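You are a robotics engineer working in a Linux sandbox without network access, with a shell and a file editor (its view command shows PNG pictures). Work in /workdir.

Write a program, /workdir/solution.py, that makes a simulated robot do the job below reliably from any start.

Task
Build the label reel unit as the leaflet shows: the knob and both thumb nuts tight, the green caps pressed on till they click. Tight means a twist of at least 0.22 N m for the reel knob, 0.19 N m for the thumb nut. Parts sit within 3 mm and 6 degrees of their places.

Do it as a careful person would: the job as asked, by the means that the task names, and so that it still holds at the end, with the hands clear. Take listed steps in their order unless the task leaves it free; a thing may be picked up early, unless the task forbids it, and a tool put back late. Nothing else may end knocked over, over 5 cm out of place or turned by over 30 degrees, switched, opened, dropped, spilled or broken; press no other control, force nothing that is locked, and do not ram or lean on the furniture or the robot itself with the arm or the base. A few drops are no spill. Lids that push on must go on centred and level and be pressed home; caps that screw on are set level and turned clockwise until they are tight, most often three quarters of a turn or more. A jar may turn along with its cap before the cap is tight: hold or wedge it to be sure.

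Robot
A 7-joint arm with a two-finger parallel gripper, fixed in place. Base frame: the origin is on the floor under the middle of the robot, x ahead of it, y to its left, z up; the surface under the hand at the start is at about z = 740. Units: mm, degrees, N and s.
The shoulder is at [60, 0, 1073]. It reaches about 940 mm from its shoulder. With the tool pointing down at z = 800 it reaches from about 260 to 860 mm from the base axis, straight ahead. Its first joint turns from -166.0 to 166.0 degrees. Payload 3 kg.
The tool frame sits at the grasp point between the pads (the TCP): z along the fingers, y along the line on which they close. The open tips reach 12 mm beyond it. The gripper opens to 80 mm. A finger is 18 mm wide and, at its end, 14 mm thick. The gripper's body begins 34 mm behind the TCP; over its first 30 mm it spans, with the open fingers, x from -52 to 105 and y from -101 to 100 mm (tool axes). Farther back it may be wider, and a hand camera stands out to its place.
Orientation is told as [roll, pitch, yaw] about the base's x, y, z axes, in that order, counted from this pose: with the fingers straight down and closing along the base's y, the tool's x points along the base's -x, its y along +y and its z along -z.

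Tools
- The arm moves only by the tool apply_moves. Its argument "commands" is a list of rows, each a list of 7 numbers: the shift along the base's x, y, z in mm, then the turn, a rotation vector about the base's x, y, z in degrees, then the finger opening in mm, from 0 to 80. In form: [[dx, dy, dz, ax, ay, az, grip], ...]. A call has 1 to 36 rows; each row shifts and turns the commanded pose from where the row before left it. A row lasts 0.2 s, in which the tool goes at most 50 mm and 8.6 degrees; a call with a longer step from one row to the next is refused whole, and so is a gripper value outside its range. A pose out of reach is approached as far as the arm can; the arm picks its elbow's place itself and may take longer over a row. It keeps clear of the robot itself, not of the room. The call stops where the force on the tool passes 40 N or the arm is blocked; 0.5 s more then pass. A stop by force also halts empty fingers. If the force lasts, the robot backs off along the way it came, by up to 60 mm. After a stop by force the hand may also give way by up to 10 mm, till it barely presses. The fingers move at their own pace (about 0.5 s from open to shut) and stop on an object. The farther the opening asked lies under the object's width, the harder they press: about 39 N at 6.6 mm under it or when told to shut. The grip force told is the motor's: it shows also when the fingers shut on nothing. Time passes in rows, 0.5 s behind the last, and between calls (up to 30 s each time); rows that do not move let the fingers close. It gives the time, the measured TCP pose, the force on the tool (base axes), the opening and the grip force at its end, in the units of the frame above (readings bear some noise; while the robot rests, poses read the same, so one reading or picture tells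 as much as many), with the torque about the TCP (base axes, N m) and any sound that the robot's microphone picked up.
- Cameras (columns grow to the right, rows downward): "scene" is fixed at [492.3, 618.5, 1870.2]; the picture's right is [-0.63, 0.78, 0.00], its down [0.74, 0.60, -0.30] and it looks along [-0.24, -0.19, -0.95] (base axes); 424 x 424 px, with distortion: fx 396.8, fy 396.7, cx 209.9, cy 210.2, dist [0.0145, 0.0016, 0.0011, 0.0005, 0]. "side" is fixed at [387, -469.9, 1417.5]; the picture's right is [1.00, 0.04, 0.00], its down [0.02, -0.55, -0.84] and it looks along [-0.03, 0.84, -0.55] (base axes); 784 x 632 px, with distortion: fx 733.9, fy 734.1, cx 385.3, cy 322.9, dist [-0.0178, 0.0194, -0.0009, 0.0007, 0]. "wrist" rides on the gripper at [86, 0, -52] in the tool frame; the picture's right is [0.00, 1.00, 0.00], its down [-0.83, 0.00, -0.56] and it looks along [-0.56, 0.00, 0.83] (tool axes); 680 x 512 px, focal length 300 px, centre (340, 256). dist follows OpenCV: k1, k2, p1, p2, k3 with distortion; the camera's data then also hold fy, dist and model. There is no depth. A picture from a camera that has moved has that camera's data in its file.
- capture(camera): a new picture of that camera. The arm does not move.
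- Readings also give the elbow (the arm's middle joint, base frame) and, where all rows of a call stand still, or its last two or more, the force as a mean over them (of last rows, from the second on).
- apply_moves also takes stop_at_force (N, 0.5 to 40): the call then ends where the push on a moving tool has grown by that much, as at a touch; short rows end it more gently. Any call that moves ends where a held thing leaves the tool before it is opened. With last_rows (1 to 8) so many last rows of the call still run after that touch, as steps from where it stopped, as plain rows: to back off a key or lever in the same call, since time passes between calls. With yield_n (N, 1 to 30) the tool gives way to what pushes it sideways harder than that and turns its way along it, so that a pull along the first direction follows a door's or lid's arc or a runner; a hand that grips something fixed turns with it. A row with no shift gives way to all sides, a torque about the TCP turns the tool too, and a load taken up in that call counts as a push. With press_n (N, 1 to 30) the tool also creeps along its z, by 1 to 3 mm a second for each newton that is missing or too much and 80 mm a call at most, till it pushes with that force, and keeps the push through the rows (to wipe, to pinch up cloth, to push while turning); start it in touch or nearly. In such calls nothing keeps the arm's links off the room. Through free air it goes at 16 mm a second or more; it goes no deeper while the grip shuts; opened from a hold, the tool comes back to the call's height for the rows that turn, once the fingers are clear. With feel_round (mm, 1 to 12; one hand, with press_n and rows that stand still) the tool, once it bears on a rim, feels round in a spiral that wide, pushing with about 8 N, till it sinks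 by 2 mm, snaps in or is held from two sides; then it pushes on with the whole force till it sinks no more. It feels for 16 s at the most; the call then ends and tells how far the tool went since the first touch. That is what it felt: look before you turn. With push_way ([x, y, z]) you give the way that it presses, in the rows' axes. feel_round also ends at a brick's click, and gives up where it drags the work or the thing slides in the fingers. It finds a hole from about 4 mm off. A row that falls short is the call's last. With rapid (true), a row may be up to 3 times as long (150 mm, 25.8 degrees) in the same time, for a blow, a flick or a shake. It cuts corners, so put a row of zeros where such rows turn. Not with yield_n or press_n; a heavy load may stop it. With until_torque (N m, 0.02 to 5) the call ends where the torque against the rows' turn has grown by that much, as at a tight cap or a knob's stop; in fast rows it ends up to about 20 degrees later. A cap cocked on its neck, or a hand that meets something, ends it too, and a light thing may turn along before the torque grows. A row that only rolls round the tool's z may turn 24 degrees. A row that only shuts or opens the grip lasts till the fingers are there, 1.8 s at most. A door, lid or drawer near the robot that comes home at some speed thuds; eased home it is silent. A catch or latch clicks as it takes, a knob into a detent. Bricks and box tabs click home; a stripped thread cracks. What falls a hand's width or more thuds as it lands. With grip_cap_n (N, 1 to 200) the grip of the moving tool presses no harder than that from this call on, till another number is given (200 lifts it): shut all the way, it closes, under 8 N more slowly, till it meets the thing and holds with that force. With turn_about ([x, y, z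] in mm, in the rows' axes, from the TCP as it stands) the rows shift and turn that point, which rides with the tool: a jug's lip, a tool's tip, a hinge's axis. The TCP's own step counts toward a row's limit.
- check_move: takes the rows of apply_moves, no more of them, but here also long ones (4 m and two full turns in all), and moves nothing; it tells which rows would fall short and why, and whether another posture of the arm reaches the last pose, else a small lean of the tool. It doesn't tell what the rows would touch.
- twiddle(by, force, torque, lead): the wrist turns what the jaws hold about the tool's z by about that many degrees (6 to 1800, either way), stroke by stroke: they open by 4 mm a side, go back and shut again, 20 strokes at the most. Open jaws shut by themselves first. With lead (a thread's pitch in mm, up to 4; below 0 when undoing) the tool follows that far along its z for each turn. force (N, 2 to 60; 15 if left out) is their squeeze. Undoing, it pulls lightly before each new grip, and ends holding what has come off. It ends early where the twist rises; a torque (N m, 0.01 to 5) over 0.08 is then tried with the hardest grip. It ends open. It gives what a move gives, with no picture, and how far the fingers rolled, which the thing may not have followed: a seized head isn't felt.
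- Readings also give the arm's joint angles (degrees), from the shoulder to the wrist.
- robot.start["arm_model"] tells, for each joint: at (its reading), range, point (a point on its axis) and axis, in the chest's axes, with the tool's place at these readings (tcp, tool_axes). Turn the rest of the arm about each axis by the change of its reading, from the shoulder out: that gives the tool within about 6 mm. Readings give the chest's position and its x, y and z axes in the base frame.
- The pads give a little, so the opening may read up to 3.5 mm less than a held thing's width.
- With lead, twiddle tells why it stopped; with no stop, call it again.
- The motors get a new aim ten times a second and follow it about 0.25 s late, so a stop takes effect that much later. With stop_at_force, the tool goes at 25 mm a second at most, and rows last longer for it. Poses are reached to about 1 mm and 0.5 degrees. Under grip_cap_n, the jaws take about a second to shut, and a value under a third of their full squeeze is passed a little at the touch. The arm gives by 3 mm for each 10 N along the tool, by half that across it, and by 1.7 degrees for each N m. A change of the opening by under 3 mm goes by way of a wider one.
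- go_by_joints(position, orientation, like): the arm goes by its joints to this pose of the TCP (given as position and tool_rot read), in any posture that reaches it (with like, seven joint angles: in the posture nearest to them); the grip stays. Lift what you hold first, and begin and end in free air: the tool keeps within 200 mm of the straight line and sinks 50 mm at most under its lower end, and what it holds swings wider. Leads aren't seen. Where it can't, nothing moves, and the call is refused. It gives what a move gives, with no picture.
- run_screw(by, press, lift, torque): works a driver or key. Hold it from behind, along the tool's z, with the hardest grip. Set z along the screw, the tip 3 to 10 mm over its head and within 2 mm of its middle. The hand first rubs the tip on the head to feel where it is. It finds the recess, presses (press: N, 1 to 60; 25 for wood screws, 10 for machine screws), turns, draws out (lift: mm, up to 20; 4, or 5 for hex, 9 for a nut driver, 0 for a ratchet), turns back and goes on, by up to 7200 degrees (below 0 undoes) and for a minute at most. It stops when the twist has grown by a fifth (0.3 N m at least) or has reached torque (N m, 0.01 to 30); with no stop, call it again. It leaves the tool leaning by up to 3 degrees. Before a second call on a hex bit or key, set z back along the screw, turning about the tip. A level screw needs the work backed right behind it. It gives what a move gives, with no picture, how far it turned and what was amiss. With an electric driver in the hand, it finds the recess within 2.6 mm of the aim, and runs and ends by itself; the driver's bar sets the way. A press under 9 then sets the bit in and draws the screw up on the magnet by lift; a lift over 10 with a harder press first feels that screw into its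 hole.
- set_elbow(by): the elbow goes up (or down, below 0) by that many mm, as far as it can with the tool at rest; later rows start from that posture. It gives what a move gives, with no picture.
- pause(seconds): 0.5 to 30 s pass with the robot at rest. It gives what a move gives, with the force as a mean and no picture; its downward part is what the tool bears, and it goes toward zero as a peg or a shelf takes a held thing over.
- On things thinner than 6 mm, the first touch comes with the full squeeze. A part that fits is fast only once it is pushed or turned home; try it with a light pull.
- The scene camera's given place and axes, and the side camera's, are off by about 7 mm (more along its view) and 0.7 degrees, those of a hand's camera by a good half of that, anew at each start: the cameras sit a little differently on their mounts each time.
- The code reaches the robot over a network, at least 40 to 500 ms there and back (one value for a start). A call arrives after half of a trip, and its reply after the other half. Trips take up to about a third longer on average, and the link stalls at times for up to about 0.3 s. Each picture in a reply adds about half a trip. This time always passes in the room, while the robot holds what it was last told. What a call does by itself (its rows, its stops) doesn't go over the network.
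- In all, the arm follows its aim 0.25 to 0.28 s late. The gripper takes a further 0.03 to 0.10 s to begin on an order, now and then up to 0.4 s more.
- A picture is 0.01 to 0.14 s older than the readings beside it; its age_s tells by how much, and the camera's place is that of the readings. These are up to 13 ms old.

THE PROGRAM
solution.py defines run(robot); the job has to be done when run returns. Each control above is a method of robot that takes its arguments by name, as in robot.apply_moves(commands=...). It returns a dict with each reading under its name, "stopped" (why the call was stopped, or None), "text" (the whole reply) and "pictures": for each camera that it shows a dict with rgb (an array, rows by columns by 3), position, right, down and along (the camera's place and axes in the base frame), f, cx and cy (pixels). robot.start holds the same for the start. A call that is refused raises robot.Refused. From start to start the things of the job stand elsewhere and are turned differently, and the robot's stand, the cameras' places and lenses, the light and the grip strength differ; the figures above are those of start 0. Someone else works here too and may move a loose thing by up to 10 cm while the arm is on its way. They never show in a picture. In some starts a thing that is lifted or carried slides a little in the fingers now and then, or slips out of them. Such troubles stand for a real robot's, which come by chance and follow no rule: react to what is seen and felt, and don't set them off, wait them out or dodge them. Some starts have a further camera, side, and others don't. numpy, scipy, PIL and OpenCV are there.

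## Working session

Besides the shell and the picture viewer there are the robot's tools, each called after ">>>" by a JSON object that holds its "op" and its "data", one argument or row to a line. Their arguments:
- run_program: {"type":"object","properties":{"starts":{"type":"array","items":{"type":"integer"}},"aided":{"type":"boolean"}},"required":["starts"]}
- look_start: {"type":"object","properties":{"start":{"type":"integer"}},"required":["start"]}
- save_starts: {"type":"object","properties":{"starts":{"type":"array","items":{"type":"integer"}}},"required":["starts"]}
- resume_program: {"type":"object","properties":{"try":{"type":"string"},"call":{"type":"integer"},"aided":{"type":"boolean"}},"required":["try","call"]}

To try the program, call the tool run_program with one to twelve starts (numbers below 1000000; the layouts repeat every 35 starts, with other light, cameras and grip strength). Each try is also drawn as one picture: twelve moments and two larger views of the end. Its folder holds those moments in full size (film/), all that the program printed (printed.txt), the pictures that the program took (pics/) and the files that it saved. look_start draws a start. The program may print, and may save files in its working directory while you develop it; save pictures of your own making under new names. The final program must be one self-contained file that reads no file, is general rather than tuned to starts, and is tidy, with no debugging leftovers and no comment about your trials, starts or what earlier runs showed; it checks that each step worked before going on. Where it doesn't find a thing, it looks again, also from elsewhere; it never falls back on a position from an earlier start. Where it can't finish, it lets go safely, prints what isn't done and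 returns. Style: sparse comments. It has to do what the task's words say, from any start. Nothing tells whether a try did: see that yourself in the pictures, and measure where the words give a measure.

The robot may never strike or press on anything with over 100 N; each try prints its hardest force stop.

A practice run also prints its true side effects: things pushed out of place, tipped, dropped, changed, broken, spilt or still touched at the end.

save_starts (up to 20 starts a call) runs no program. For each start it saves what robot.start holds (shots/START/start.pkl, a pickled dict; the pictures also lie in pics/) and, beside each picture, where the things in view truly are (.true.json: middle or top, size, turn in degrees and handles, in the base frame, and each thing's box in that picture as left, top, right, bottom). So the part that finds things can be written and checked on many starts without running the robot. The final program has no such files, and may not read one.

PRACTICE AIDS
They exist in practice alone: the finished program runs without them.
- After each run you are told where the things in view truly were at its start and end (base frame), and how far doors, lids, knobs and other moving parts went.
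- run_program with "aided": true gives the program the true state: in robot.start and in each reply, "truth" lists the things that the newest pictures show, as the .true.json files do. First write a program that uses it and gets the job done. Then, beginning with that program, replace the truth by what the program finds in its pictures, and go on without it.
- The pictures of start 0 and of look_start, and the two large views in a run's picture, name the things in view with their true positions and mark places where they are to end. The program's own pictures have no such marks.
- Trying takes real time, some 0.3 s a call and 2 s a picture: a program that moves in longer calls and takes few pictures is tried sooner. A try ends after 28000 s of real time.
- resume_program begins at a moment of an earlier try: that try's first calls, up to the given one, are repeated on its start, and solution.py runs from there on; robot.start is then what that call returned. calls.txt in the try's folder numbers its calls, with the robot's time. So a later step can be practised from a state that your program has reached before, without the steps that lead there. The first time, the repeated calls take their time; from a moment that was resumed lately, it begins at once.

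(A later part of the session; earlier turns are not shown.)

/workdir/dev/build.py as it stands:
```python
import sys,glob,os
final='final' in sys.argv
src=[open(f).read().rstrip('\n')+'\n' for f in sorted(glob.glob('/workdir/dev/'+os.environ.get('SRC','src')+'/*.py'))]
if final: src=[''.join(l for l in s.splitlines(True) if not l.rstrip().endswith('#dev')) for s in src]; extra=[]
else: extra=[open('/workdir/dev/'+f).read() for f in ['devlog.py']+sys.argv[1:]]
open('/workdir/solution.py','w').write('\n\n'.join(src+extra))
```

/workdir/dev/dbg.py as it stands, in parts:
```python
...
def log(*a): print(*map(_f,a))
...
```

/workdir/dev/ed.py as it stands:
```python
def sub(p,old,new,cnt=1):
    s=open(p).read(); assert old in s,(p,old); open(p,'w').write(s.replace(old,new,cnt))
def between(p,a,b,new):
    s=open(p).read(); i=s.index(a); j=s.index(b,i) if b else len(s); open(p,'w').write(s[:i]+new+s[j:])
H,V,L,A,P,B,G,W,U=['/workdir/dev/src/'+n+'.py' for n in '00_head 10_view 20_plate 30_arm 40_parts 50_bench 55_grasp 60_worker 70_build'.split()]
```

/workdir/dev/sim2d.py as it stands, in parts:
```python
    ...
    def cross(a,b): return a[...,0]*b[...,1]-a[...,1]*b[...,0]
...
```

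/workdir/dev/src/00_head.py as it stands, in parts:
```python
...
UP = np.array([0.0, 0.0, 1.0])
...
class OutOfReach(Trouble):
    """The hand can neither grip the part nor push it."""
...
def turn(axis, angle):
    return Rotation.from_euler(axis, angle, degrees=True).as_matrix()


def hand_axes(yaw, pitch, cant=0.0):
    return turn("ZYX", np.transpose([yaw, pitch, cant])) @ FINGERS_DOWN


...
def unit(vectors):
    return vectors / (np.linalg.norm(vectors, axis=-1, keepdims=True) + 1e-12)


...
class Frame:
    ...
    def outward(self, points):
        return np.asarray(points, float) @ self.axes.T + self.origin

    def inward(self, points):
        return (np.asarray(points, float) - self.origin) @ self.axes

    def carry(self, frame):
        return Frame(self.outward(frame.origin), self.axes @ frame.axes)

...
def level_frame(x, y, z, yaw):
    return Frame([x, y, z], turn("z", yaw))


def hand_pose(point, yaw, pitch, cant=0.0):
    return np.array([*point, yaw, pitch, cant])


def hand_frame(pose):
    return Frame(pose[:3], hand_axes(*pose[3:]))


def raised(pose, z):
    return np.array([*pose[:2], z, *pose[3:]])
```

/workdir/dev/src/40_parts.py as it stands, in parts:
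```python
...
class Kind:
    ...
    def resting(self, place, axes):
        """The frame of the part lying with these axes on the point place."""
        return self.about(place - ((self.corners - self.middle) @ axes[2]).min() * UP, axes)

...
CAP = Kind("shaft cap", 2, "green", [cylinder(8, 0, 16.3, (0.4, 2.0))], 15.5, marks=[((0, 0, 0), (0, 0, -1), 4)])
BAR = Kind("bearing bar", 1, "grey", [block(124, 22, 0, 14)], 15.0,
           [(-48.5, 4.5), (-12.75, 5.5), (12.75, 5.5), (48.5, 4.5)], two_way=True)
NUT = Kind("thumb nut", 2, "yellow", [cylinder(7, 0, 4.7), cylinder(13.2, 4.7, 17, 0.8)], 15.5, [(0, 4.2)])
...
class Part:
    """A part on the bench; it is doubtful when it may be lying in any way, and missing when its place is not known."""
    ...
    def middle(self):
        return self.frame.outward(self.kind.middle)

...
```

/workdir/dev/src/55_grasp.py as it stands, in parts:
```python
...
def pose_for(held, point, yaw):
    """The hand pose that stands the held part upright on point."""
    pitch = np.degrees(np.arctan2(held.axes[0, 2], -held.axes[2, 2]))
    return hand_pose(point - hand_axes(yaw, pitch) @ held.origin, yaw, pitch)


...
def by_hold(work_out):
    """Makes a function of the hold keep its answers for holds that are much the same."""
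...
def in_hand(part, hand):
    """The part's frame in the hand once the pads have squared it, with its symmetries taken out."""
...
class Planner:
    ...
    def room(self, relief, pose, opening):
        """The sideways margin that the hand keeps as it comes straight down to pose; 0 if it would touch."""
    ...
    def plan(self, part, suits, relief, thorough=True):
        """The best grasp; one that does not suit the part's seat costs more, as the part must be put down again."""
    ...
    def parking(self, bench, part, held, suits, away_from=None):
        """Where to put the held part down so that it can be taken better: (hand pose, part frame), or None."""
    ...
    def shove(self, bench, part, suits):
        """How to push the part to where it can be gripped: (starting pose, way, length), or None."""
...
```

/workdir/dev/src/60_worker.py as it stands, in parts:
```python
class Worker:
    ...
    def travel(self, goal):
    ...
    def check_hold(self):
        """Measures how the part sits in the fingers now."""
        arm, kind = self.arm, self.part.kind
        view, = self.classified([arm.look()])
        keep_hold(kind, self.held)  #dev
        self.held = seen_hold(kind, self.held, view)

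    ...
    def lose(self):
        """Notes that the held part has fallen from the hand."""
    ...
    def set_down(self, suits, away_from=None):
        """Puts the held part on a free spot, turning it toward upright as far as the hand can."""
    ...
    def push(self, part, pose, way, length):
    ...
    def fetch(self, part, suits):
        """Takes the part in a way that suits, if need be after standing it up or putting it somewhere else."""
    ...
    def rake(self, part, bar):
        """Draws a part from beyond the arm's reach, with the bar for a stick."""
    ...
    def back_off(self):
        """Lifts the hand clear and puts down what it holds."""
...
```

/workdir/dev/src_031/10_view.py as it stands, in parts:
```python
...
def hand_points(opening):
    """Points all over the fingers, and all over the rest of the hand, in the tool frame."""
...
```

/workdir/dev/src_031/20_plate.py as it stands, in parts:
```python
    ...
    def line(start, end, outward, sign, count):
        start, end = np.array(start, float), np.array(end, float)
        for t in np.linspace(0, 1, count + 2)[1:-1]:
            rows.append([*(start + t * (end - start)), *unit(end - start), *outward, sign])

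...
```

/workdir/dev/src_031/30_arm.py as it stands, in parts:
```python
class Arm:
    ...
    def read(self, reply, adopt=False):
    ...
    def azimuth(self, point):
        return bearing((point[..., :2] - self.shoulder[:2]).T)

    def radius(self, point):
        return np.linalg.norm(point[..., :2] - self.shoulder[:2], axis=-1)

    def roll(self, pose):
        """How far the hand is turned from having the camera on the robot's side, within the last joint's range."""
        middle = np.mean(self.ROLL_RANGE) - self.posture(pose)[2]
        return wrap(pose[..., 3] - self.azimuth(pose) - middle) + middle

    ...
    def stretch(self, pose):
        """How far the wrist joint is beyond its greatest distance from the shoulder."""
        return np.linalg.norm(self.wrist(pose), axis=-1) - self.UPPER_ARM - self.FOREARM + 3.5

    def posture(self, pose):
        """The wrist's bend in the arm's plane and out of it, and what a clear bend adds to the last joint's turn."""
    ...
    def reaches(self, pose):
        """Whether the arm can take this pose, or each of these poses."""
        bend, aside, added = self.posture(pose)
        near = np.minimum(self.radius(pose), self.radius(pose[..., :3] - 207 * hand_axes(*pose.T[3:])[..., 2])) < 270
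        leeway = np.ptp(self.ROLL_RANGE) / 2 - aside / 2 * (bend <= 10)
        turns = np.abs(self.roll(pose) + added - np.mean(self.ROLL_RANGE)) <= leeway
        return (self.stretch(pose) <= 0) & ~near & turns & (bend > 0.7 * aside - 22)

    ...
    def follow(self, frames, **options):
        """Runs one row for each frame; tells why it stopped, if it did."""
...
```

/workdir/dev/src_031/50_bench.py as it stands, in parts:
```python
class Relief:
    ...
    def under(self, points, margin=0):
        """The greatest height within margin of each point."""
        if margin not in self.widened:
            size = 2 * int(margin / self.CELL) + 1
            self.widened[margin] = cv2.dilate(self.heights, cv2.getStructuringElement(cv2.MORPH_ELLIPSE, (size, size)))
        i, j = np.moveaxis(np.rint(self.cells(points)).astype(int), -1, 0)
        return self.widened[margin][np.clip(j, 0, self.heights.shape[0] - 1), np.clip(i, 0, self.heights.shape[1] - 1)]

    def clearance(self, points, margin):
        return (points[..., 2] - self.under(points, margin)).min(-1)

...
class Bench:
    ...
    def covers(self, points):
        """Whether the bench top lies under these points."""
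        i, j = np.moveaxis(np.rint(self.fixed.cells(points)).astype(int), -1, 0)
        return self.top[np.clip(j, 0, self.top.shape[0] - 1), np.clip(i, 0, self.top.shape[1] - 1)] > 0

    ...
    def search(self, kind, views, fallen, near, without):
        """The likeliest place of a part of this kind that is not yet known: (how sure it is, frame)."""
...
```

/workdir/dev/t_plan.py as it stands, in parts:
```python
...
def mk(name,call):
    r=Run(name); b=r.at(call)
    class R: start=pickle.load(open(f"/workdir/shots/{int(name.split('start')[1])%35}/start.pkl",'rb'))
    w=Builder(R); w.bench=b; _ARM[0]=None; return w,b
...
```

```bash
cd /workdir; cat > /tmp/e1.py <<'E'
exec(open('/workdir/dev/ed.py').read())
between(G,'    def sweep(self',None,'''    def sweep(self, bench, part, relief, held):
        """How to push a far part into reach with the side of the held bar: (hand poses, the part's new frame)."""
        arm, kind, pitch = self.arm, part.kind, pose_for(held, np.zeros(3), 0.0)[4]
        skin, floor = part.frame.outward(kind.skin), bench.floor(part.middle[None])[0]
        tip = max(held.outward([(-52, 0, 0), (52, 0, 0)]), key=np.linalg.norm)

        def stroke(step, yaws, side):
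            ways = side * hand_axes(yaws, 0 * yaws, 0 * yaws)[..., 1]
            for index in np.argsort(arm.radius(part.middle + step + ways))[:37]:
                yaw, way = yaws[index], ways[index]
                place = part.middle + step - (((part.middle - skin) @ way).max() + 18) * way
                pose = hand_pose([*place[:2], floor + 3] - hand_axes(yaw, pitch) @ tip, yaw, pitch)
                if arm.reaches(pose) and bench.covers(part.middle + step + 40 * way):
                    swept = np.concatenate([skin + step, hand_frame(pose).carry(held).outward(BAR.skin)])
                    if (relief.under(swept, 4) < floor + 1).all() and self.room(relief, pose, 22) >= 4:
                        return pose, step + 8 * way
            return None

        for side in (-1, 1):
            strokes = [stroke(np.zeros(3), np.arange(0, 360, 5.0), side)]
            while strokes[-1] and len(strokes) < 40 and arm.radius(part.middle + strokes[-1][1]) > 810:
                strokes.append(stroke(strokes[-1][1], strokes[-1][0][3] + np.array([-4.0, 0.0, 4.0]), side))
            for count in range(len(strokes) - 1, 3, -3):
                frame = Frame(part.frame.origin + strokes[count - 3][1], part.frame.axes)
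                if self.plan(Part(kind, frame), any_hold, relief, thorough=False).pose is not None:
                    return [pose for pose, _ in strokes[:count]], frame
        return None
''')
between(W,'    def rake(self','    def back_off','''    def rake(self, part, bar):
        """Draws a part from beyond the arm's reach, with the bar for a stick."""
        arm, relief = self.arm, self.bench.relief(part, bar)
        sweep = by_hold(lambda held: held.axes[1, 1] > 0.9 and held.origin[2] > 30
                        and self.planner.sweep(self.bench, part, relief, held))
        ends = (hand_frame(hand_pose([52 * np.sign(pitch), 0, 17], 0, pitch)) for pitch in (-30, -20, 30, 40))
        if not any(sweep(in_hand(Part(BAR, level_frame(0, 0, 0, 0)), hand)) for hand in ends):
            raise OutOfReach(part)
        try:
            if bar.fitted:
                self.fetch(bar, any_hold)
            bar.grip_offset = 52
            if self.part is bar:
                self.set_down(sweep)
            self.fetch(bar, sweep)
            self.travel(sweep(self.held)[0][0] + [0, 0, 35, 0, 0, 0])
            self.check_hold()
            if sweep(self.held):
                poses, frame = sweep(self.held)
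                log("  sweep", len(poses), poses[0], arm.radius(part.middle), arm.radius(frame.origin))  #dev
                frames = [hand_frame(pose) for pose in poses]
                if not arm.follow(arm.line(arm.aim, frames[0], 3), stop_at_force=7):
                    part.frame, part.missing = frame, True
                    arm.follow(frames + frames[-2:-1], stop_at_force=10)
        except Slipped:
            self.lose()
        except Trouble as trouble:
            print(f"The {part.kind.name} was not drawn nearer: {trouble}.")
        bar.grip_offset = 0
        self.back_off()

''')
E
python3 /tmp/e1.py; python3 dev/build.py; head -12 dev/dbg.py | cut -c1-200
cat > dev/t_rake.py <<'E'
exec(open('/workdir/dev/t_plan.py').read().split("if __name__")[0])
def trial(w,b,part,full=True):
    bar=next(p for p in b.parts if p.kind is BAR); rel=b.relief(part,bar); t=time.time()
    sweep=by_hold(lambda held: held.axes[1,1]>.9 and held.origin[2]>30 and w.planner.sweep(b,part,rel,held))
    def say(s): return s and f'p{s[0][0][4]:.0f} roll {w.arm.roll(s[0][0]):.0f}..{w.arm.roll(s[0][-1]):.0f} n{len(s[0])} r{w.arm.radius(s[1].origin):.0f}'
    ideal=[say(sweep(in_hand(Part(BAR,level_frame(0,0,0,0)),hand_frame(hand_pose([52*np.sign(p),0,17],0,p))))) for p in (-30,-20,30,40)]
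    print('part',part.kind.name,b.plate.inward(part.middle).round(),round(w.arm.radius(part.middle)),ideal,round(time.time()-t,1),flush=True)
    if not any(ideal) or not full: return
    if bar.fitted:
        g=w.planner.plan(bar,any_hold,b.relief(bar)); held=in_hand(bar,hand_frame(g.pose)); print(' off',g.cost)
        bar.grip_offset=52; w.arm.width=22; w.arm.aim=w.arm.hand=hand_frame(g.pose); p,bar.frame=w.planner.parking(b,bar,held,sweep); print(' park',b.plate.inward(p[:3]),round(time.time()-t,1))
    bar.grip_offset=52
    for k in range(3):
        g=w.planner.plan(bar,sweep,b.relief(bar)); held=in_hand(bar,hand_frame(g.pose)); print(' grasp',round(g.cost,1),g.pose[4],held.origin,say(sweep(held)),round(time.time()-t,1))
        if sweep(held): break
        w.arm.width=22; w.arm.aim=w.arm.hand=hand_frame(g.pose); p,bar.frame=w.planner.parking(b,bar,held,sweep); print(' park',b.plate.inward(p[:3]),round(time.time()-t,1))
    else: return
    bar.grip_offset=0; w.arm.width=22; w.arm.aim=w.arm.hand=hand_frame(sweep(held)[0][-1]); p,f=w.planner.parking(b,bar,held,is_level); print(' back',b.plate.inward(p[:3]),p[3:],round(time.time()-t,1))
if __name__=='__main__':
  w,b=mk('031_start130',360); part=[p for p in b.parts if p.kind is CAP and not p.fitted][0]; part.frame=level_frame(928.5,308.6,740,0); trial(w,b,part)
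  w,b=mk('031_start136',420); part=max((p for p in b.parts if p.kind is NUT),key=lambda p:p.middle[0]); part.frame=NUT.resting(np.array([903,386,740.]),turn('z',117)@turn('x',90)); trial(w,b,part)
E
timeout 550 python3 dev/t_rake.py
```

```text
exec(open('/workdir/dev/load.py').read()); exec(open('/workdir/dev/devlog.py').read())
import json
np.set_printoptions(suppress=True,linewidth=200,precision=2)
def log(*a): print(*map(_f,a))
_s=open('/workdir/dev/x3.py').read(); exec(_s[:_s.index('def put(')])
class Run:
    def __init__(s,name,state=None):
        s.dir=glob.glob(f'/workdir/runs/{name}*')[0]; s.hands=pickle.load(open(s.dir+'/hands.pkl','rb'))
        s.pics=sorted(glob.glob(s.dir+'/pics/*_wrist.png'),key=lambda f:int(os.path.basename(f).split('_')[0]))[1:]
        s.states={int(os.path.basename(f)[5:-4]):f for f in glob.glob(s.dir+'/state*.pkl')}
        s.arm=type('A',(),{})(); s.bench=None
        if s.states: restore(s,s.states[min(s.states)])
part shaft cap [308. 261. -12.] 922 [None, None, None, None] 0.4
part thumb nut [286. 297.  -7.] 927 [None, None, None, None] 0.3
```

```bash
cd /workdir; cat > /tmp/t1.py <<'E'
exec(open('/workdir/dev/t_plan.py').read().split("if __name__")[0])
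def diag(w,b,part):
  bar=next(p for p in b.parts if p.kind is BAR); rel=b.relief(part,bar); arm=w.arm
  for p in (-30,40):
    held=in_hand(Part(BAR,level_frame(0,0,0,0)),hand_frame(hand_pose([52*np.sign(p),0,17],0,p)))
    pitch=pose_for(held,np.zeros(3),0.)[4]; tip=max(held.outward([(-52,0,0),(52,0,0)]),key=np.linalg.norm); print(p,pitch,held.origin,tip)
    skin=part.frame.outward(part.kind.skin)
    for side in (-1,1):
      for off in range(-40,41,10):
        yaw=arm.azimuth(part.middle)+off+(180 if p>0 else 0); way=side*hand_axes(yaw,0)[:,1]
        place=part.middle-(((part.middle-skin)@way).max()+18)*way
        pose=hand_pose([*place[:2],743]-hand_axes(yaw,pitch)@tip,yaw,pitch)
        sw=hand_frame(pose).carry(held).outward(BAR.skin); f,bd=map(hand_frame(pose).outward,hand_points(22))
        print(' ',side,off,'gain %.2f'%(arm.radius(part.middle)-arm.radius(part.middle+way)),'st %.0f'%arm.stretch(pose),arm.reaches(pose),b.covers(part.middle+40*way),rel.under(skin,4).max(),rel.under(sw,4).max(),w.planner.room(rel,pose,22),'%.0f %.0f'%(rel.clearance(f,4),rel.clearance(bd,7)))
  print(b.z,b.floor(part.middle[None]))
w,b=mk('031_start130',360); part=[p for p in b.parts if p.kind is CAP and not p.fitted][0]; part.frame=level_frame(928.5,308.6,740,0); diag(w,b,part)
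E
python3 /tmp/t1.py
```

```text
-30 -29.999999999999996 [-36.53   0.    40.72] [-81.57   0.    66.72]
  -1 -40 gain 0.64 st 12 False True 740.5 900.0 0 -175 -232
  -1 -30 gain 0.50 st -12 True True 740.5 862.0 0 -143 -199
  -1 -20 gain 0.34 st -31 True True 740.5 820.5 0 -106 -150
  -1 -10 gain 0.17 st -45 True True 740.5 740.5 0 -55 -101
  -1 0 gain -0.00 st -53 True True 740.5 740.5 0 -4 -50
  -1 10 gain -0.17 st -56 True True 740.5 740.5 0 5 -5
  -1 20 gain -0.34 st -52 True True 740.5 740.5 0 5 -3
  -1 30 gain -0.50 st -42 True True 740.5 740.5 0 5 -4
  -1 40 gain -0.64 st -26 True True 740.5 740.5 0 5 -3
  1 -40 gain -0.64 st -26 True True 740.5 740.5 0 -76 -165
  1 -30 gain -0.50 st -42 True True 740.5 740.5 0 -34 -127
  1 -20 gain -0.34 st -52 True True 740.5 740.5 0 5 -86
  1 -10 gain -0.17 st -56 True True 740.5 740.5 0 5 -51
  1 0 gain -0.00 st -53 True True 740.5 740.5 0 5 -14
  1 10 gain 0.17 st -45 True True 740.5 740.5 0 5 -3
  1 20 gain 0.34 st -31 True True 740.5 740.5 0 5 -4
  1 30 gain 0.50 st -12 True True 740.5 740.5 0 5 -3
  1 40 gain 0.64 st 12 False True 740.5 740.5 0 5 -3
40 40.0 [28.91  0.   46.45] [68.74  0.   79.87]
  -1 -40 gain -0.64 st -36 True True 740.5 740.5 0 -79 -162
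  -1 -30 gain -0.50 st -53 True True 740.5 740.5 0 -41 -120
  -1 -20 gain -0.34 st -63 True True 740.5 740.5 0 5 -79
  -1 -10 gain -0.17 st -66 True True 740.5 740.5 0 5 -41
  -1 0 gain -0.00 st -63 True True 740.5 740.5 2 5 -3
  -1 10 gain 0.17 st -56 False True 740.5 740.5 14 5 17
  -1 20 gain 0.34 st -42 False True 740.5 740.5 14 5 17
  -1 30 gain 0.50 st -23 True True 740.5 740.5 14 5 17
  -1 40 gain 0.64 st 2 False True 740.5 740.5 14 5 17
  1 -40 gain 0.64 st 2 False True 740.5 900.0 0 -177 -238
  1 -30 gain 0.50 st -23 True True 740.5 862.0 0 -142 -191
  1 -20 gain 0.34 st -42 True True 740.5 820.5 0 -103 -139
  1 -10 gain 0.17 st -56 True True 740.5 740.5 0 -52 -91
  1 0 gain -0.00 st -63 True True 740.5 740.5 0 -3 -39
  1 10 gain -0.17 st -66 True True 740.5 740.5 0 5 5
  1 20 gain -0.34 st -63 False True 740.5 740.5 14 5 17
  1 30 gain -0.50 st -53 False True 740.5 740.5 14 5 17
  1 40 gain -0.64 st -36 True True 740.5 740.5 14 5 17
740.3901124780397 [740.5]
```

```bash
cd /workdir; cat > /tmp/e1.py <<'E'
exec(open('/workdir/dev/ed.py').read())
between(G,'    def shove(self',None,'''    def shove(self, bench, part, suits):
        """How to push the part with shut fingers to where it can be gripped."""
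        skin, floor = part.frame.outward(part.kind.skin), bench.floor(part.middle[None])[0]
        starts, pitches = collections.defaultdict(list), sorted(np.arange(-30, 31, 2.5), key=abs)
        relief = bench.relief()
        for angle in part.frame.yaw + np.arange(0, 360, 45 if part.kind.round else 90):
            way = turn("z", angle)[:, 0]
            back = ((part.middle - skin) @ way).max() + 10 * (part.middle[2] > floor + 13)
            for aside, pitch, turned in itertools.product((0, 3, -3, 6, -6), pitches, (90, -90, 0, 180)):
                places = [part.middle - (back + gap) * way + aside * np.cross(UP, way) for gap in (22, 13)]
                height = floor + 18 + abs(pitch) / 10
                poses = (hand_pose([*place[:2], height], angle + turned, pitch) for place in places)
                starts[angle] += itertools.islice((pose for pose in poses if self.fits(relief, pose, 0)), 1)
        return self.stroke(bench, part, suits, bench.relief(part), starts, 0)

    def pull(self, bench, part, relief, held):
        """How to draw a far part nearer under the sloping end of the held bar."""
        skin, pitch = part.frame.outward(part.kind.skin), pose_for(held, np.zeros(3), 0.0)[4]
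        top, starts = skin[:, 2].max(), {}
        hook = max(held.outward([(-42, 0, 0), (42, 0, 0)]), key=np.linalg.norm)
        for angle in self.arm.azimuth(part.middle) + 180 + np.array([0, 10, -10, 20, -20, 30, -30]):
            way, angles = turn("z", angle)[:, 0], (angle + 180 * (pitch < 0), pitch - 20 * np.sign(pitch))
            place = part.middle - (((part.middle - skin[skin[:, 2] > top - 3]) @ way).max() + 6) * way
            pose = hand_pose([*place[:2], top] - hand_axes(*angles) @ hook, *angles)
            clear = relief.clearance(hand_frame(pose).carry(held).outward(BAR.skin), 4) > 1.5
            if clear and self.fits(relief, pose, 22) and self.arm.reaches(raised(pose, pose[2] + 30)):
                starts[angle] = [pose]
        return self.stroke(bench, part, any_hold, relief, starts, 22)

    def fits(self, relief, pose, opening):
        return self.room(relief, pose, opening) and self.arm.reaches(pose)

    def stroke(self, bench, part, suits, relief, starts, opening):
        """The shortest stroke from these poses that leaves the part easy to grip: (pose, way, length), or None."""
        kind, frame = part.kind, part.frame
        skin, floor = frame.outward(kind.skin), bench.floor(part.middle[None])[0]
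        for length, angle in itertools.product(range(15, 330, 15), starts):
            step = length * turn("z", angle)[:, 0]
            moved = Part(kind, Frame(frame.origin + step, frame.axes))
            if (relief.under(skin + step, 2) > floor + 1).any() or not bench.covers(moved.middle + 40 * unit(step)):
                starts[angle] = []
            starts[angle] = [pose for pose in starts[angle] if self.fits(relief, pose + [*step, 0, 0, 0], opening)]
            near = self.arm.radius(moved.middle) < 860
            if starts[angle] and near and self.plan(moved, suits, relief, thorough=False).pose is not None:
                return starts[angle][0], unit(step), length + 20
        return None
''')
between(W,'    def rake(self','    def back_off','''    def rake(self, part, bar):
        """Draws a part from beyond the arm's reach, with the bar for a stick."""
        relief = self.bench.relief(part, bar)
        pull = by_hold(lambda held: held.axes[1, 1] > 0.9 and held.origin[2] > 30
                       and self.planner.pull(self.bench, part, relief, held))
        ends = (hand_frame(hand_pose([52 * np.sign(pitch), 0, 17], 0, pitch)) for pitch in (-25, 30, 45))
        if not any(pull(in_hand(Part(BAR, level_frame(0, 0, 0, 0)), hand)) for hand in ends):
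            raise OutOfReach(part)
        try:
            if bar.fitted:
                self.fetch(bar, any_hold)
            bar.grip_offset = 52
            if self.part is bar:
                self.set_down(pull)
            self.fetch(bar, pull)
            self.travel(pull(self.held)[0] + [0, 0, 30, 0, 0, 0])
            self.check_hold()
            if pull(self.held):
                self.push(part, *pull(self.held))
        except Slipped:
            self.lose()
        except Trouble as trouble:
            print(f"The {part.kind.name} was not drawn nearer: {trouble}.")
        bar.grip_offset = 0
        self.back_off()

''')
E
python3 /tmp/e1.py; python3 dev/build.py
sed -i 's/w.planner.sweep/w.planner.pull/; s/    def say(s).*/    def say(s): return s and f"p{s[0][4]:.0f} roll {w.arm.roll(s[0]):.0f} len {s[2]}"/; s/(-30,-20,30,40)/(-25,30,45)/; s/sweep(held)\[0\]\[-1\]/sweep(held)[0]/' dev/t_rake.py
timeout 550 python3 dev/t_rake.py
```

```text
part shaft cap [308. 261. -12.] 922 [None, None, None] 0.0
part thumb nut [286. 297.  -7.] 927 [None, None, None] 0.0
```

```bash
cd /workdir; cat > /tmp/t1.py <<'E'
exec(open('/workdir/dev/t_plan.py').read().split("if __name__")[0])
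def diag(w,b,part):
  bar=next(p for p in b.parts if p.kind is BAR); rel=b.relief(part,bar); arm=w.arm
  for p in (-25,45):
    held=in_hand(Part(BAR,level_frame(0,0,0,0)),hand_frame(hand_pose([52*np.sign(p),0,17],0,p)))
    pitch=pose_for(held,np.zeros(3),0.)[4]; hook=max(held.outward([(-42,0,0),(42,0,0)]),key=np.linalg.norm); print(p,pitch,held.origin,hook)
    skin=part.frame.outward(part.kind.skin); top=skin[:,2].max()
    for off in range(-10,41,10):
        angle=arm.azimuth(part.middle)+180+off
        way, angles = turn("z", angle)[:, 0], (angle + 180 * (pitch < 0), pitch - 20 * np.sign(pitch))
        place = part.middle - (((part.middle - skin[skin[:, 2] > top - 3]) @ way).max() + 6) * way
        pose = hand_pose([*place[:2], top] - hand_axes(*angles) @ hook, *angles)
        sw=hand_frame(pose).carry(held).outward(BAR.skin); f,bd=map(hand_frame(pose).outward,hand_points(22))
        print(' ',off,b.plate.inward(pose[:3]).round(),round(arm.radius(pose)),'st %.0f'%arm.stretch(pose),arm.reaches(pose),np.round(arm.posture(pose)),'%.0f'%rel.clearance(sw,4),w.planner.room(rel,pose,22),'%.0f %.0f'%(rel.clearance(f,4),rel.clearance(bd,7)))
  g=b.plate.outward(np.array([[x,260,-20] for x in range(150,330,10)])); print(b.fixed.under(g).round(), b.plate.inward(arm.shoulder))
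w,b=mk('031_start130',360); part=[p for p in b.parts if p.kind is CAP and not p.fitted][0]; part.frame=level_frame(928.5,308.6,740,0); diag(w,b,part)
w,b=mk('031_start136',420); part=max((p for p in b.parts if p.kind is NUT),key=lambda p:p.middle[0]); part.frame=NUT.resting(np.array([903,386,740.]),turn('z',117)@turn('x',90)); diag(w,b,part)
E
python3 /tmp/t1.py
```

```text
-25 -25.0 [-39.94   0.    37.38] [-78.01   0.    55.13]
  -10 [268. 205.  44.] 854 st 36 False [68.  1. -1.] 9 0 51 -108
  0 [279. 199.  44.] 853 st 35 False [68.  0.  0.] 9 0 51 -77
  10 [290. 195.  44.] 854 st 36 False [68.  1.  1.] 9 0 51 -42
  20 [302. 193.  44.] 858 st 40 False [68.  2.  1.] 9 2 51 -1
  30 [313. 193.  44.] 863 st 47 False [68.  3.  2.] 9 14 51 96
  40 [325. 195.  44.] 870 st 56 False [69.  3.  2.] 9 14 51 96
45 45.00000000000001 [24.75  0.   48.79] [54.45  0.   78.49]
  -10 [268. 205.  44.] 854 st -18 True [31.  5. -8.] 9 0 49 -87
  0 [279. 199.  44.] 853 st -20 True [30.  0.  0.] 9 0 49 -52
  10 [290. 195.  44.] 854 st -18 False [31.  5.  8.] 9 0 49 -14
  20 [302. 193.  44.] 858 st -11 False [35. 10. 13.] 9 8 49 20
  30 [313. 193.  44.] 863 st 0 False [42. 14. 14.] 9 14 49 79
  40 [325. 195.  44.] 870 st 16 False [49. 18. 14.] 9 14 49 79
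[905. 906. 906. 906. 906. 740. 740. 740. 740. 740. 740. 740. 740. 740. 740. 740. 740. 740.] [ -86.43 -572.01  312.51]
-25 -25.0 [-39.94   0.    37.38] [-78.01   0.    55.13]
  -10 [252. 240.  54.] 862 st 43 False [69.  1. -1.] 20 0 -29 -112
  0 [262. 234.  54.] 860 st 40 False [68.  0.  0.] 20 0 62 -74
  10 [274. 231.  54.] 861 st 42 False [69.  1.  1.] 20 0 62 -43
  20 [285. 231.  54.] 865 st 47 False [69.  2.  1.] 20 0 62 -12
  30 [297. 233.  54.] 871 st 54 False [69.  3.  2.] 20 8 62 12
  40 [308. 236.  54.] 878 st 63 False [70.  3.  2.] 20 14 62 40
45 45.00000000000001 [24.75  0.   48.79] [54.45  0.   78.49]
  -10 [252. 240.  54.] 862 st -12 True [34.  5. -7.] 20 0 -31 -88
  0 [262. 234.  54.] 860 st -15 True [32.  0. -0.] 20 0 30 -50
  10 [274. 231.  54.] 861 st -12 False [34.  5.  7.] 20 0 60 -15
  20 [285. 231.  54.] 865 st -5 False [38. 10. 12.] 20 8 60 16
  30 [297. 233.  54.] 871 st 7 False [47. 14. 12.] 20 14 60 37
  40 [308. 236.  54.] 878 st 22 False [49. 18. 14.] 20 14 60 68
[869. 869. 869. 869. 869. 869. 869. 740. 740. 740. 740. 740. 740. 740. 740. 740. 740. 740.] [ -37.89 -571.5   312.76]
```

```bash
cd /workdir; cat > /tmp/t2.py <<'E'
import glob,re,numpy as np
n=0;mv=[]
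for d in sorted(glob.glob('/workdir/runs/0*')):
    if d.split('/')[-1][:3] not in ('020','022','023','024','029','030','031'): continue
    try: L=open(d+'/log.txt').read().splitlines()
    except: continue
    if len(L)<100: continue
    n+=1; out=[]
    for i,l in enumerate(L):
        if 'gone?' in l:
            a=np.array(re.search(r'\[(.*?)\]',l).group(1).split(),float); m=re.search(r'\[(.*?)\]',L[i+1])
            if m:
                b=np.array(m.group(1).split(),float); r=lambda p:np.hypot(p[0]-60,p[1])
                out.append(f"{l.split('gone? ')[1].split(' [')[0][-6:]} d{np.linalg.norm((a-b)[:2]):.0f} {r(a):.0f}>{r(b):.0f}")
    print(d[-12:],'slips',sum('SLIPPED' in l for l in L),out)
print(n)
E
python3 /tmp/t2.py
```

```text
/020_start16 slips 0 []
s/020_start2 slips 0 []
/020_start26 slips 0 []
/020_start27 slips 0 []
/020_start33 slips 0 ['ng bar d96 516>504']
s/020_start4 slips 3 []
/022_start11 slips 0 []
/022_start13 slips 0 []
/022_start17 slips 0 []
/022_start28 slips 0 ['flange d58 465>442']
/022_start30 slips 1 []
/022_start32 slips 0 ['l roll d51 651>611', 'ft cap d5 435>438']
s/022_start5 slips 1 []
s/022_start9 slips 0 []
/023_start14 slips 0 []
/023_start19 slips 2 []
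/023_start20 slips 1 []
/023_start24 slips 0 []
/023_start25 slips 1 ['roller d51 476>429', 'ft cap d72 828>757']
s/023_start3 slips 0 []
/023_start30 slips 5 ['flange d54 710>668', 'roller d118 785>667', 'roller d106 667>773']
/023_start31 slips 0 []
/023_start32 slips 3 []
/023_start34 slips 0 []
/024_start43 slips 3 []
/024_start45 slips 0 ['mb nut d10 609>607', 'mb nut d5 639>641']
/024_start47 slips 4 ['flange d90 551>576']
/024_start50 slips 1 ['collar d64 669>691']
/024_start53 slips 1 []
/024_start56 slips 1 ['collar d93 723>766']
/024_start57 slips 2 []
/024_start58 slips 0 []
/024_start64 slips 0 []
/024_start65 slips 0 []
029_start102 slips 0 ['ng bar d3 725>728']
/029_start71 slips 0 []
/029_start77 slips 0 []
/029_start86 slips 0 []
030_start103 slips 0 []
/030_start70 slips 0 []
/030_start72 slips 0 ['mb nut d7 537>536']
/030_start73 slips 0 ['collar d61 676>617']
/030_start74 slips 0 []
/030_start76 slips 0 []
/030_start89 slips 1 ['roller d13 754>751']
/030_start90 slips 0 ['l knob d65 608>668']
/030_start96 slips 0 []
/030_start97 slips 0 []
031_start110 slips 0 ['l knob d52 676>639']
031_start114 slips 1 []
031_start116 slips 0 []
031_start118 slips 0 []
031_start119 slips 0 []
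031_start122 slips 0 []
031_start129 slips 1 ['flange d54 706>760']
031_start130 slips 1 ['ft cap d95 828>922']
031_start133 slips 0 ['ng bar d57 454>478']
031_start136 slips 2 []
58
```

```bash
cd /workdir; mv dev/src dev/src_rake; cp -r dev/src_031 dev/src; python3 dev/build.py
```

```text
(no output)
```

>>> {"op": "run_program", "data": {
  "starts": [205,310,345,316,319,321,323,325],
  "aided": true
}}

```text
start 205: the program ran to its end; ended at 1425 s after 587 calls; force stops 0; side effects: none; picture: runs/033_start205/film.png
truly, at the start (base frame, mm): spacer collar middle [669.0, 386.0, 747.0], turned 106.0 degrees; reel flange middle [322.0, 661.0, 751.0], turned 32.0 degrees; reel flange middle [210.0, 547.0, 751.0], turned 94.0 degrees; small label roll middle [544.0, 488.0, 770.0], turned 71.0 degrees; label sensor middle [134.0, 479.0, 763.0], turned -35.0 degrees; drive roller middle [781.0, 63.0, 772.0], turned -55.0 degrees; pressure roller middle [731.0, 78.0, 772.0], turned -173.0 degrees; guide roller middle [481.0, 134.0, 772.0], turned -162.0 degrees; guide roller middle [614.0, -15.0, 772.0], turned 39.0 degrees; bearing bar middle [378.0, 240.0, 747.0], turned -150.0 degrees; reel knob middle [385.0, 504.0, 750.0], turned 22.0 degrees; thumb nut middle [549.0, 25.0, 748.0], turned -4.0 degrees; thumb nut middle [430.0, 200.0, 748.0], turned -118.0 degrees; shaft cap middle [828.0, 387.0, 748.0], turned -86.0 degrees; shaft cap middle [515.0, 101.0, 748.0], turned -73.0 degrees; small parts tray middle [612.0, 115.0, 744.0], turned -45.0 degrees
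truly, at the end (base frame, mm): spacer collar middle [448.0, 442.0, 767.0], turned 81.0 degrees; reel flange middle [449.0, 442.0, 849.0], turned 10.0 degrees; reel flange middle [448.0, 442.0, 785.0], turned 61.0 degrees; small label roll middle [448.0, 442.0, 808.0], turned 63.0 degrees; label sensor middle [403.0, 383.0, 783.0], turned -45.0 degrees; drive roller middle [502.0, 317.0, 794.0], turned 73.0 degrees; pressure roller middle [520.0, 299.0, 794.0], turned -45.0 degrees; guide roller middle [593.0, 339.0, 794.0], turned -132.0 degrees; guide roller middle [543.0, 388.0, 794.0], turned 70.0 degrees; bearing bar middle [511.0, 308.0, 835.0], turned 135.0 degrees; reel knob middle [448.0, 441.0, 870.0], turned 51.0 degrees; thumb nut middle [545.0, 274.0, 850.0], turned 2.0 degrees; thumb nut middle [477.0, 342.0, 850.0], turned -143.0 degrees; shaft cap middle [593.0, 339.0, 835.0], turned -53.0 degrees; shaft cap middle [544.0, 388.0, 835.0], turned 47.0 degrees; roller tray middle [699.0, 204.0, 750.0], turned -45.0 degrees

start 310: the program ran to its end; ended at 1502 s after 582 calls; force stops 0; side effects: none; picture: runs/033_start310/film.png
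truly, at the start (base frame, mm): spacer collar middle [669.0, 386.0, 747.0], turned 106.0 degrees; reel flange middle [322.0, 661.0, 751.0], turned 32.0 degrees; reel flange middle [210.0, 547.0, 751.0], turned 94.0 degrees; small label roll middle [544.0, 488.0, 770.0], turned 71.0 degrees; label sensor middle [134.0, 479.0, 763.0], turned -35.0 degrees; drive roller middle [781.0, 63.0, 772.0], turned -55.0 degrees; pressure roller middle [731.0, 78.0, 772.0], turned -173.0 degrees; guide roller middle [481.0, 134.0, 772.0], turned -162.0 degrees; guide roller middle [614.0, -15.0, 772.0], turned 39.0 degrees; bearing bar middle [378.0, 240.0, 747.0], turned -150.0 degrees; reel knob middle [385.0, 504.0, 750.0], turned 22.0 degrees; thumb nut middle [549.0, 25.0, 748.0], turned -4.0 degrees; thumb nut middle [430.0, 200.0, 748.0], turned -118.0 degrees; shaft cap middle [828.0, 387.0, 748.0], turned -86.0 degrees; shaft cap middle [515.0, 101.0, 748.0], turned -73.0 degrees
truly, at the end (base frame, mm): spacer collar middle [448.0, 441.0, 767.0], turned 93.0 degrees; reel flange middle [448.0, 442.0, 849.0], turned 10.0 degrees; reel flange middle [448.0, 441.0, 785.0], turned 61.0 degrees; small label roll middle [447.0, 441.0, 808.0], turned 63.0 degrees; label sensor middle [404.0, 382.0, 783.0], turned -45.0 degrees; drive roller middle [502.0, 317.0, 794.0], turned 73.0 degrees; pressure roller middle [520.0, 299.0, 794.0], turned -45.0 degrees; guide roller middle [594.0, 339.0, 794.0], turned -132.0 degrees; guide roller middle [544.0, 389.0, 794.0], turned 69.0 degrees; bearing bar middle [511.0, 308.0, 835.0], turned 135.0 degrees; reel knob middle [448.0, 441.0, 870.0], turned 55.0 degrees; thumb nut middle [545.0, 274.0, 850.0], turned 5.0 degrees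; thumb nut middle [477.0, 342.0, 850.0], turned -140.0 degrees; shaft cap middle [593.0, 339.0, 835.0], turned -23.0 degrees; shaft cap middle [544.0, 388.0, 835.0], turned -58.0 degrees; roller tray middle [699.0, 204.0, 750.0], turned -45.0 degrees

start 345: the program ran to its end; ended at 1424 s after 499 calls; force stops 0; side effects: none; picture: runs/033_start345/film.png
truly, at the start (base frame, mm): spacer collar middle [669.0, 386.0, 747.0], turned 106.0 degrees; reel flange middle [322.0, 661.0, 751.0], turned 32.0 degrees; reel flange middle [210.0, 547.0, 751.0], turned 94.0 degrees; small label roll middle [544.0, 488.0, 770.0], turned 71.0 degrees; label sensor middle [134.0, 479.0, 763.0], turned -35.0 degrees; drive roller middle [781.0, 63.0, 772.0], turned -55.0 degrees; pressure roller middle [731.0, 78.0, 772.0], turned -173.0 degrees; guide roller middle [481.0, 134.0, 772.0], turned -162.0 degrees; guide roller middle [614.0, -15.0, 772.0], turned 39.0 degrees; bearing bar middle [378.0, 240.0, 747.0], turned -150.0 degrees; reel knob middle [385.0, 504.0, 750.0], turned 22.0 degrees; thumb nut middle [549.0, 25.0, 748.0], turned -4.0 degrees; thumb nut middle [430.0, 200.0, 748.0], turned -118.0 degrees; shaft cap middle [828.0, 387.0, 748.0], turned -86.0 degrees; shaft cap middle [515.0, 101.0, 748.0], turned -73.0 degrees
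truly, at the end (base frame, mm): spacer collar middle [448.0, 441.0, 767.0], turned 87.0 degrees; reel flange middle [448.0, 441.0, 849.0], turned 10.0 degrees; reel flange middle [449.0, 441.0, 785.0], turned 63.0 degrees; small label roll middle [449.0, 442.0, 808.0], turned 63.0 degrees; label sensor middle [404.0, 383.0, 783.0], turned -45.0 degrees; drive roller middle [502.0, 316.0, 794.0], turned 72.0 degrees; pressure roller middle [519.0, 299.0, 794.0], turned -45.0 degrees; guide roller middle [594.0, 339.0, 794.0], turned -132.0 degrees; guide roller middle [543.0, 389.0, 794.0], turned 73.0 degrees; bearing bar middle [511.0, 308.0, 835.0], turned 135.0 degrees; reel knob middle [448.0, 441.0, 870.0], turned 54.0 degrees; thumb nut middle [545.0, 274.0, 850.0], turned 8.0 degrees; thumb nut middle [477.0, 342.0, 850.0], turned -137.0 degrees; shaft cap middle [593.0, 339.0, 835.0], turned -27.0 degrees; shaft cap middle [544.0, 388.0, 835.0], turned -73.0 degrees; roller tray middle [699.0, 204.0, 750.0], turned -45.0 degrees

start 316: the program ran to its end; ended at 1603 s after 644 calls; force stops 0; side effects: none; picture: runs/033_start316/film.png
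truly, at the start (base frame, mm): spacer collar middle [382.0, 356.0, 747.0], turned 152.0 degrees; reel flange middle [493.0, 213.0, 751.0], turned 141.0 degrees; reel flange middle [289.0, 395.0, 751.0], turned -150.0 degrees; small label roll middle [353.0, 507.0, 770.0], turned -127.0 degrees; label sensor middle [468.0, 664.0, 763.0], turned -111.0 degrees; drive roller middle [888.0, 117.0, 772.0], turned 163.0 degrees; pressure roller middle [529.0, 70.0, 772.0], turned -19.0 degrees; guide roller middle [731.0, 86.0, 772.0], turned -135.0 degrees; guide roller middle [876.0, 240.0, 772.0], turned -144.0 degrees; bearing bar middle [627.0, -33.0, 747.0], turned -47.0 degrees; reel knob middle [435.0, 533.0, 750.0], turned 168.0 degrees; thumb nut middle [698.0, -134.0, 748.0], turned 59.0 degrees; thumb nut middle [361.0, 244.0, 748.0], turned 42.0 degrees; shaft cap middle [713.0, 337.0, 748.0], turned -176.0 degrees; shaft cap middle [449.0, 133.0, 748.0], turned 7.0 degrees; leaflet middle [751.0, 497.0, 873.0], turned -47.0 degrees
truly, at the end (base frame, mm): spacer collar middle [519.0, 370.0, 767.0], turned -179.0 degrees; reel flange middle [519.0, 370.0, 849.0], turned 161.0 degrees; reel flange middle [519.0, 371.0, 785.0], turned -165.0 degrees; small label roll middle [519.0, 371.0, 808.0], turned -143.0 degrees; label sensor middle [474.0, 312.0, 783.0], turned -45.0 degrees; drive roller middle [572.0, 246.0, 794.0], turned 148.0 degrees; pressure roller middle [591.0, 229.0, 794.0], turned 108.0 degrees; guide roller middle [615.0, 317.0, 794.0], turned 10.0 degrees; guide roller middle [664.0, 268.0, 794.0], turned -32.0 degrees; bearing bar middle [582.0, 238.0, 835.0], turned -45.0 degrees; reel knob middle [519.0, 371.0, 870.0], turned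 125.0 degrees; thumb nut middle [616.0, 203.0, 850.0], turned 122.0 degrees; thumb nut middle [547.0, 272.0, 850.0], turned 14.0 degrees; shaft cap middle [664.0, 268.0, 835.0], turned -152.0 degrees; shaft cap middle [614.0, 317.0, 835.0], turned 119.0 degrees; roller tray middle [770.0, 134.0, 750.0], turned -45.0 degrees

start 319: the program ran to its end; ended at 1702 s after 628 calls; force stops 0; side effects: none; picture: runs/033_start319/film.png
truly, at the start (base frame, mm): spacer collar middle [756.0, 293.0, 747.0], turned 20.0 degrees; reel flange middle [526.0, 99.0, 751.0], turned 74.0 degrees; reel flange middle [787.0, 163.0, 751.0], turned 165.0 degrees; small label roll middle [678.0, 207.0, 770.0], turned 90.0 degrees; label sensor middle [595.0, 250.0, 763.0], turned -155.0 degrees; drive roller middle [867.0, -250.0, 772.0], turned -95.0 degrees; pressure roller middle [879.0, -297.0, 772.0], turned 171.0 degrees; guide roller middle [578.0, -294.0, 777.0], turned -87.0 degrees; guide roller middle [814.0, -400.0, 772.0], turned 166.0 degrees; bearing bar middle [829.0, -47.0, 747.0], turned 94.0 degrees; reel knob middle [702.0, 302.0, 750.0], turned 84.0 degrees; thumb nut middle [623.0, -5.0, 748.0], turned -12.0 degrees; thumb nut middle [503.0, -127.0, 748.0], turned -148.0 degrees; shaft cap middle [818.0, -194.0, 748.0], turned 162.0 degrees; shaft cap middle [824.0, -248.0, 748.0], turned 140.0 degrees
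truly, at the end (base frame, mm): spacer collar middle [729.0, 45.0, 767.0], turned 20.0 degrees; reel flange middle [729.0, 45.0, 849.0], turned 58.0 degrees; reel flange middle [729.0, 45.0, 785.0], turned 150.0 degrees; small label roll middle [730.0, 45.0, 808.0], turned 75.0 degrees; label sensor middle [656.0, 35.0, 783.0], turned 90.0 degrees; drive roller middle [679.0, -81.0, 794.0], turned 15.0 degrees; pressure roller middle [679.0, -106.0, 794.0], turned 77.0 degrees; guide roller middle [759.0, -60.0, 794.0], turned -52.0 degrees; guide roller middle [760.0, -130.0, 794.0], turned -60.0 degrees; bearing bar middle [679.0, -94.0, 835.0], turned -90.0 degrees; reel knob middle [729.0, 45.0, 870.0], turned 47.0 degrees; thumb nut middle [679.0, -45.0, 850.0], turned -47.0 degrees; thumb nut middle [679.0, -142.0, 850.0], turned -165.0 degrees; shaft cap middle [759.0, -60.0, 835.0], turned 139.0 degrees; shaft cap middle [759.0, -130.0, 835.0], turned 128.0 degrees; roller tray middle [739.0, -300.0, 750.0], turned -90.0 degrees

start 321: the program ran to its end; ended at 1488 s after 515 calls; force stops 0; side effects: none; picture: runs/033_start321/film.png
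truly, at the start (base frame, mm): spacer collar middle [457.0, 477.0, 747.0], turned 61.0 degrees; reel flange middle [275.0, 235.0, 751.0], turned -37.0 degrees; reel flange middle [222.0, 381.0, 751.0], turned -64.0 degrees; small label roll middle [407.0, 419.0, 770.0], turned 84.0 degrees; label sensor middle [583.0, 384.0, 763.0], turned -118.0 degrees; drive roller middle [512.0, 93.0, 772.0], turned -9.0 degrees; pressure roller middle [592.0, -88.0, 772.0], turned -139.0 degrees; guide roller middle [426.0, 151.0, 772.0], turned -162.0 degrees; guide roller middle [752.0, 189.0, 772.0], turned -173.0 degrees; bearing bar middle [427.0, 79.0, 747.0], turned 136.0 degrees; reel knob middle [165.0, 466.0, 750.0], turned -112.0 degrees; thumb nut middle [410.0, 220.0, 748.0], turned 166.0 degrees; thumb nut middle [666.0, 323.0, 748.0], turned 21.0 degrees; shaft cap middle [904.0, 24.0, 748.0], turned 122.0 degrees; shaft cap middle [849.0, -9.0, 748.0], turned 104.0 degrees; small parts tray middle [648.0, 8.0, 744.0], turned -45.0 degrees
truly, at the end (base frame, mm): spacer collar middle [484.0, 335.0, 767.0], turned 54.0 degrees; reel flange middle [483.0, 335.0, 849.0], turned -36.0 degrees; reel flange middle [483.0, 335.0, 785.0], turned -90.0 degrees; small label roll middle [484.0, 336.0, 808.0], turned 54.0 degrees; label sensor middle [439.0, 276.0, 783.0], turned -44.0 degrees; drive roller middle [538.0, 211.0, 794.0], turned 111.0 degrees; pressure roller middle [555.0, 193.0, 794.0], turned 2.0 degrees; guide roller middle [579.0, 282.0, 794.0], turned -155.0 degrees; guide roller middle [629.0, 232.0, 794.0], turned -144.0 degrees; bearing bar middle [546.0, 202.0, 835.0], turned 135.0 degrees; reel knob middle [484.0, 335.0, 870.0], turned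 -171.0 degrees; thumb nut middle [581.0, 168.0, 850.0], turned 167.0 degrees; thumb nut middle [512.0, 236.0, 850.0], turned -9.0 degrees; shaft cap middle [629.0, 233.0, 835.0], turned 162.0 degrees; shaft cap middle [579.0, 282.0, 835.0], turned 135.0 degrees; roller tray middle [735.0, 98.0, 750.0], turned -45.0 degrees

start 323: the program ran to its end; ended at 1310 s after 490 calls; force stops 0; side effects: none; picture: runs/033_start323/film.png
truly, at the start (base frame, mm): spacer collar middle [427.0, 669.0, 747.0], turned 52.0 degrees; reel flange middle [415.0, 345.0, 751.0], turned 32.0 degrees; reel flange middle [303.0, 533.0, 751.0], turned -31.0 degrees; small label roll middle [267.0, 657.0, 770.0], turned -59.0 degrees; label sensor middle [429.0, 589.0, 763.0], turned -69.0 degrees; drive roller middle [509.0, 154.0, 772.0], turned -125.0 degrees; pressure roller middle [773.0, 326.0, 772.0], turned -166.0 degrees; guide roller middle [634.0, 488.0, 772.0], turned 151.0 degrees; guide roller middle [663.0, 434.0, 772.0], turned 167.0 degrees; bearing bar middle [485.0, 249.0, 747.0], turned 72.0 degrees; reel knob middle [373.0, 698.0, 750.0], turned -114.0 degrees; thumb nut middle [634.0, 43.0, 748.0], turned -66.0 degrees; thumb nut middle [850.0, 248.0, 748.0], turned 136.0 degrees; shaft cap middle [566.0, 134.0, 748.0], turned 161.0 degrees; shaft cap middle [551.0, 227.0, 748.0], turned -75.0 degrees
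truly, at the end (base frame, mm): spacer collar middle [484.0, 477.0, 767.0], turned -25.0 degrees; reel flange middle [484.0, 476.0, 785.0], turned 32.0 degrees; reel flange middle [484.0, 476.0, 849.0], turned -54.0 degrees; small label roll middle [484.0, 477.0, 808.0], turned -90.0 degrees; label sensor middle [439.0, 418.0, 783.0], turned 135.0 degrees; drive roller middle [537.0, 352.0, 794.0], turned 168.0 degrees; pressure roller middle [556.0, 334.0, 794.0], turned -54.0 degrees; guide roller middle [579.0, 424.0, 794.0], turned 143.0 degrees; guide roller middle [629.0, 374.0, 794.0], turned 177.0 degrees; bearing bar middle [546.0, 343.0, 835.0], turned -45.0 degrees; reel knob middle [484.0, 477.0, 870.0], turned -161.0 degrees; thumb nut middle [512.0, 378.0, 850.0], turned -56.0 degrees; thumb nut middle [581.0, 309.0, 850.0], turned 150.0 degrees; shaft cap middle [579.0, 424.0, 835.0], turned -93.0 degrees; shaft cap middle [629.0, 374.0, 835.0], turned -14.0 degrees; roller tray middle [735.0, 240.0, 750.0], turned -45.0 degrees

start 325: the program ran to its end; ended at 1413 s after 516 calls; force stops 0; side effects: none; picture: runs/033_start325/film.png
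truly, at the start (base frame, mm): spacer collar middle [338.0, 669.0, 747.0], turned 126.0 degrees; reel flange middle [284.0, 301.0, 751.0], turned -75.0 degrees; reel flange middle [106.0, 592.0, 751.0], turned -1.0 degrees; small label roll middle [134.0, 444.0, 770.0], turned 137.0 degrees; label sensor middle [163.0, 336.0, 763.0], turned -56.0 degrees; drive roller middle [711.0, 261.0, 772.0], turned -105.0 degrees; pressure roller middle [743.0, 8.0, 772.0], turned 56.0 degrees; guide roller middle [730.0, 148.0, 772.0], turned -64.0 degrees; guide roller middle [489.0, 75.0, 772.0], turned 173.0 degrees; bearing bar middle [333.0, 564.0, 747.0], turned 131.0 degrees; reel knob middle [201.0, 664.0, 750.0], turned -19.0 degrees; thumb nut middle [669.0, -1.0, 748.0], turned -160.0 degrees; thumb nut middle [696.0, 67.0, 748.0], turned -14.0 degrees; shaft cap middle [765.0, 289.0, 748.0], turned -96.0 degrees; shaft cap middle [449.0, 59.0, 748.0], turned 171.0 degrees; leaflet middle [613.0, 513.0, 873.0], turned -47.0 degrees
truly, at the end (base frame, mm): spacer collar middle [378.0, 441.0, 767.0], turned 141.0 degrees; reel flange middle [378.0, 441.0, 785.0], turned -83.0 degrees; reel flange middle [378.0, 441.0, 849.0], turned -39.0 degrees; small label roll middle [379.0, 441.0, 808.0], turned 99.0 degrees; label sensor middle [333.0, 383.0, 783.0], turned -44.0 degrees; drive roller middle [432.0, 317.0, 794.0], turned 173.0 degrees; pressure roller middle [449.0, 298.0, 794.0], turned -169.0 degrees; guide roller middle [523.0, 338.0, 794.0], turned -33.0 degrees; guide roller middle [473.0, 388.0, 794.0], turned -165.0 degrees; bearing bar middle [441.0, 308.0, 835.0], turned -45.0 degrees; reel knob middle [378.0, 441.0, 870.0], turned -82.0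 degrees; thumb nut middle [406.0, 342.0, 850.0], turned -126.0 degrees; thumb nut middle [474.0, 274.0, 850.0], turned -7.0 degrees; shaft cap middle [523.0, 339.0, 835.0], turned 64.0 degrees; shaft cap middle [473.0, 388.0, 835.0], turned 179.0 degrees; roller tray middle [628.0, 207.0, 750.0], turned -39.0 degrees
```

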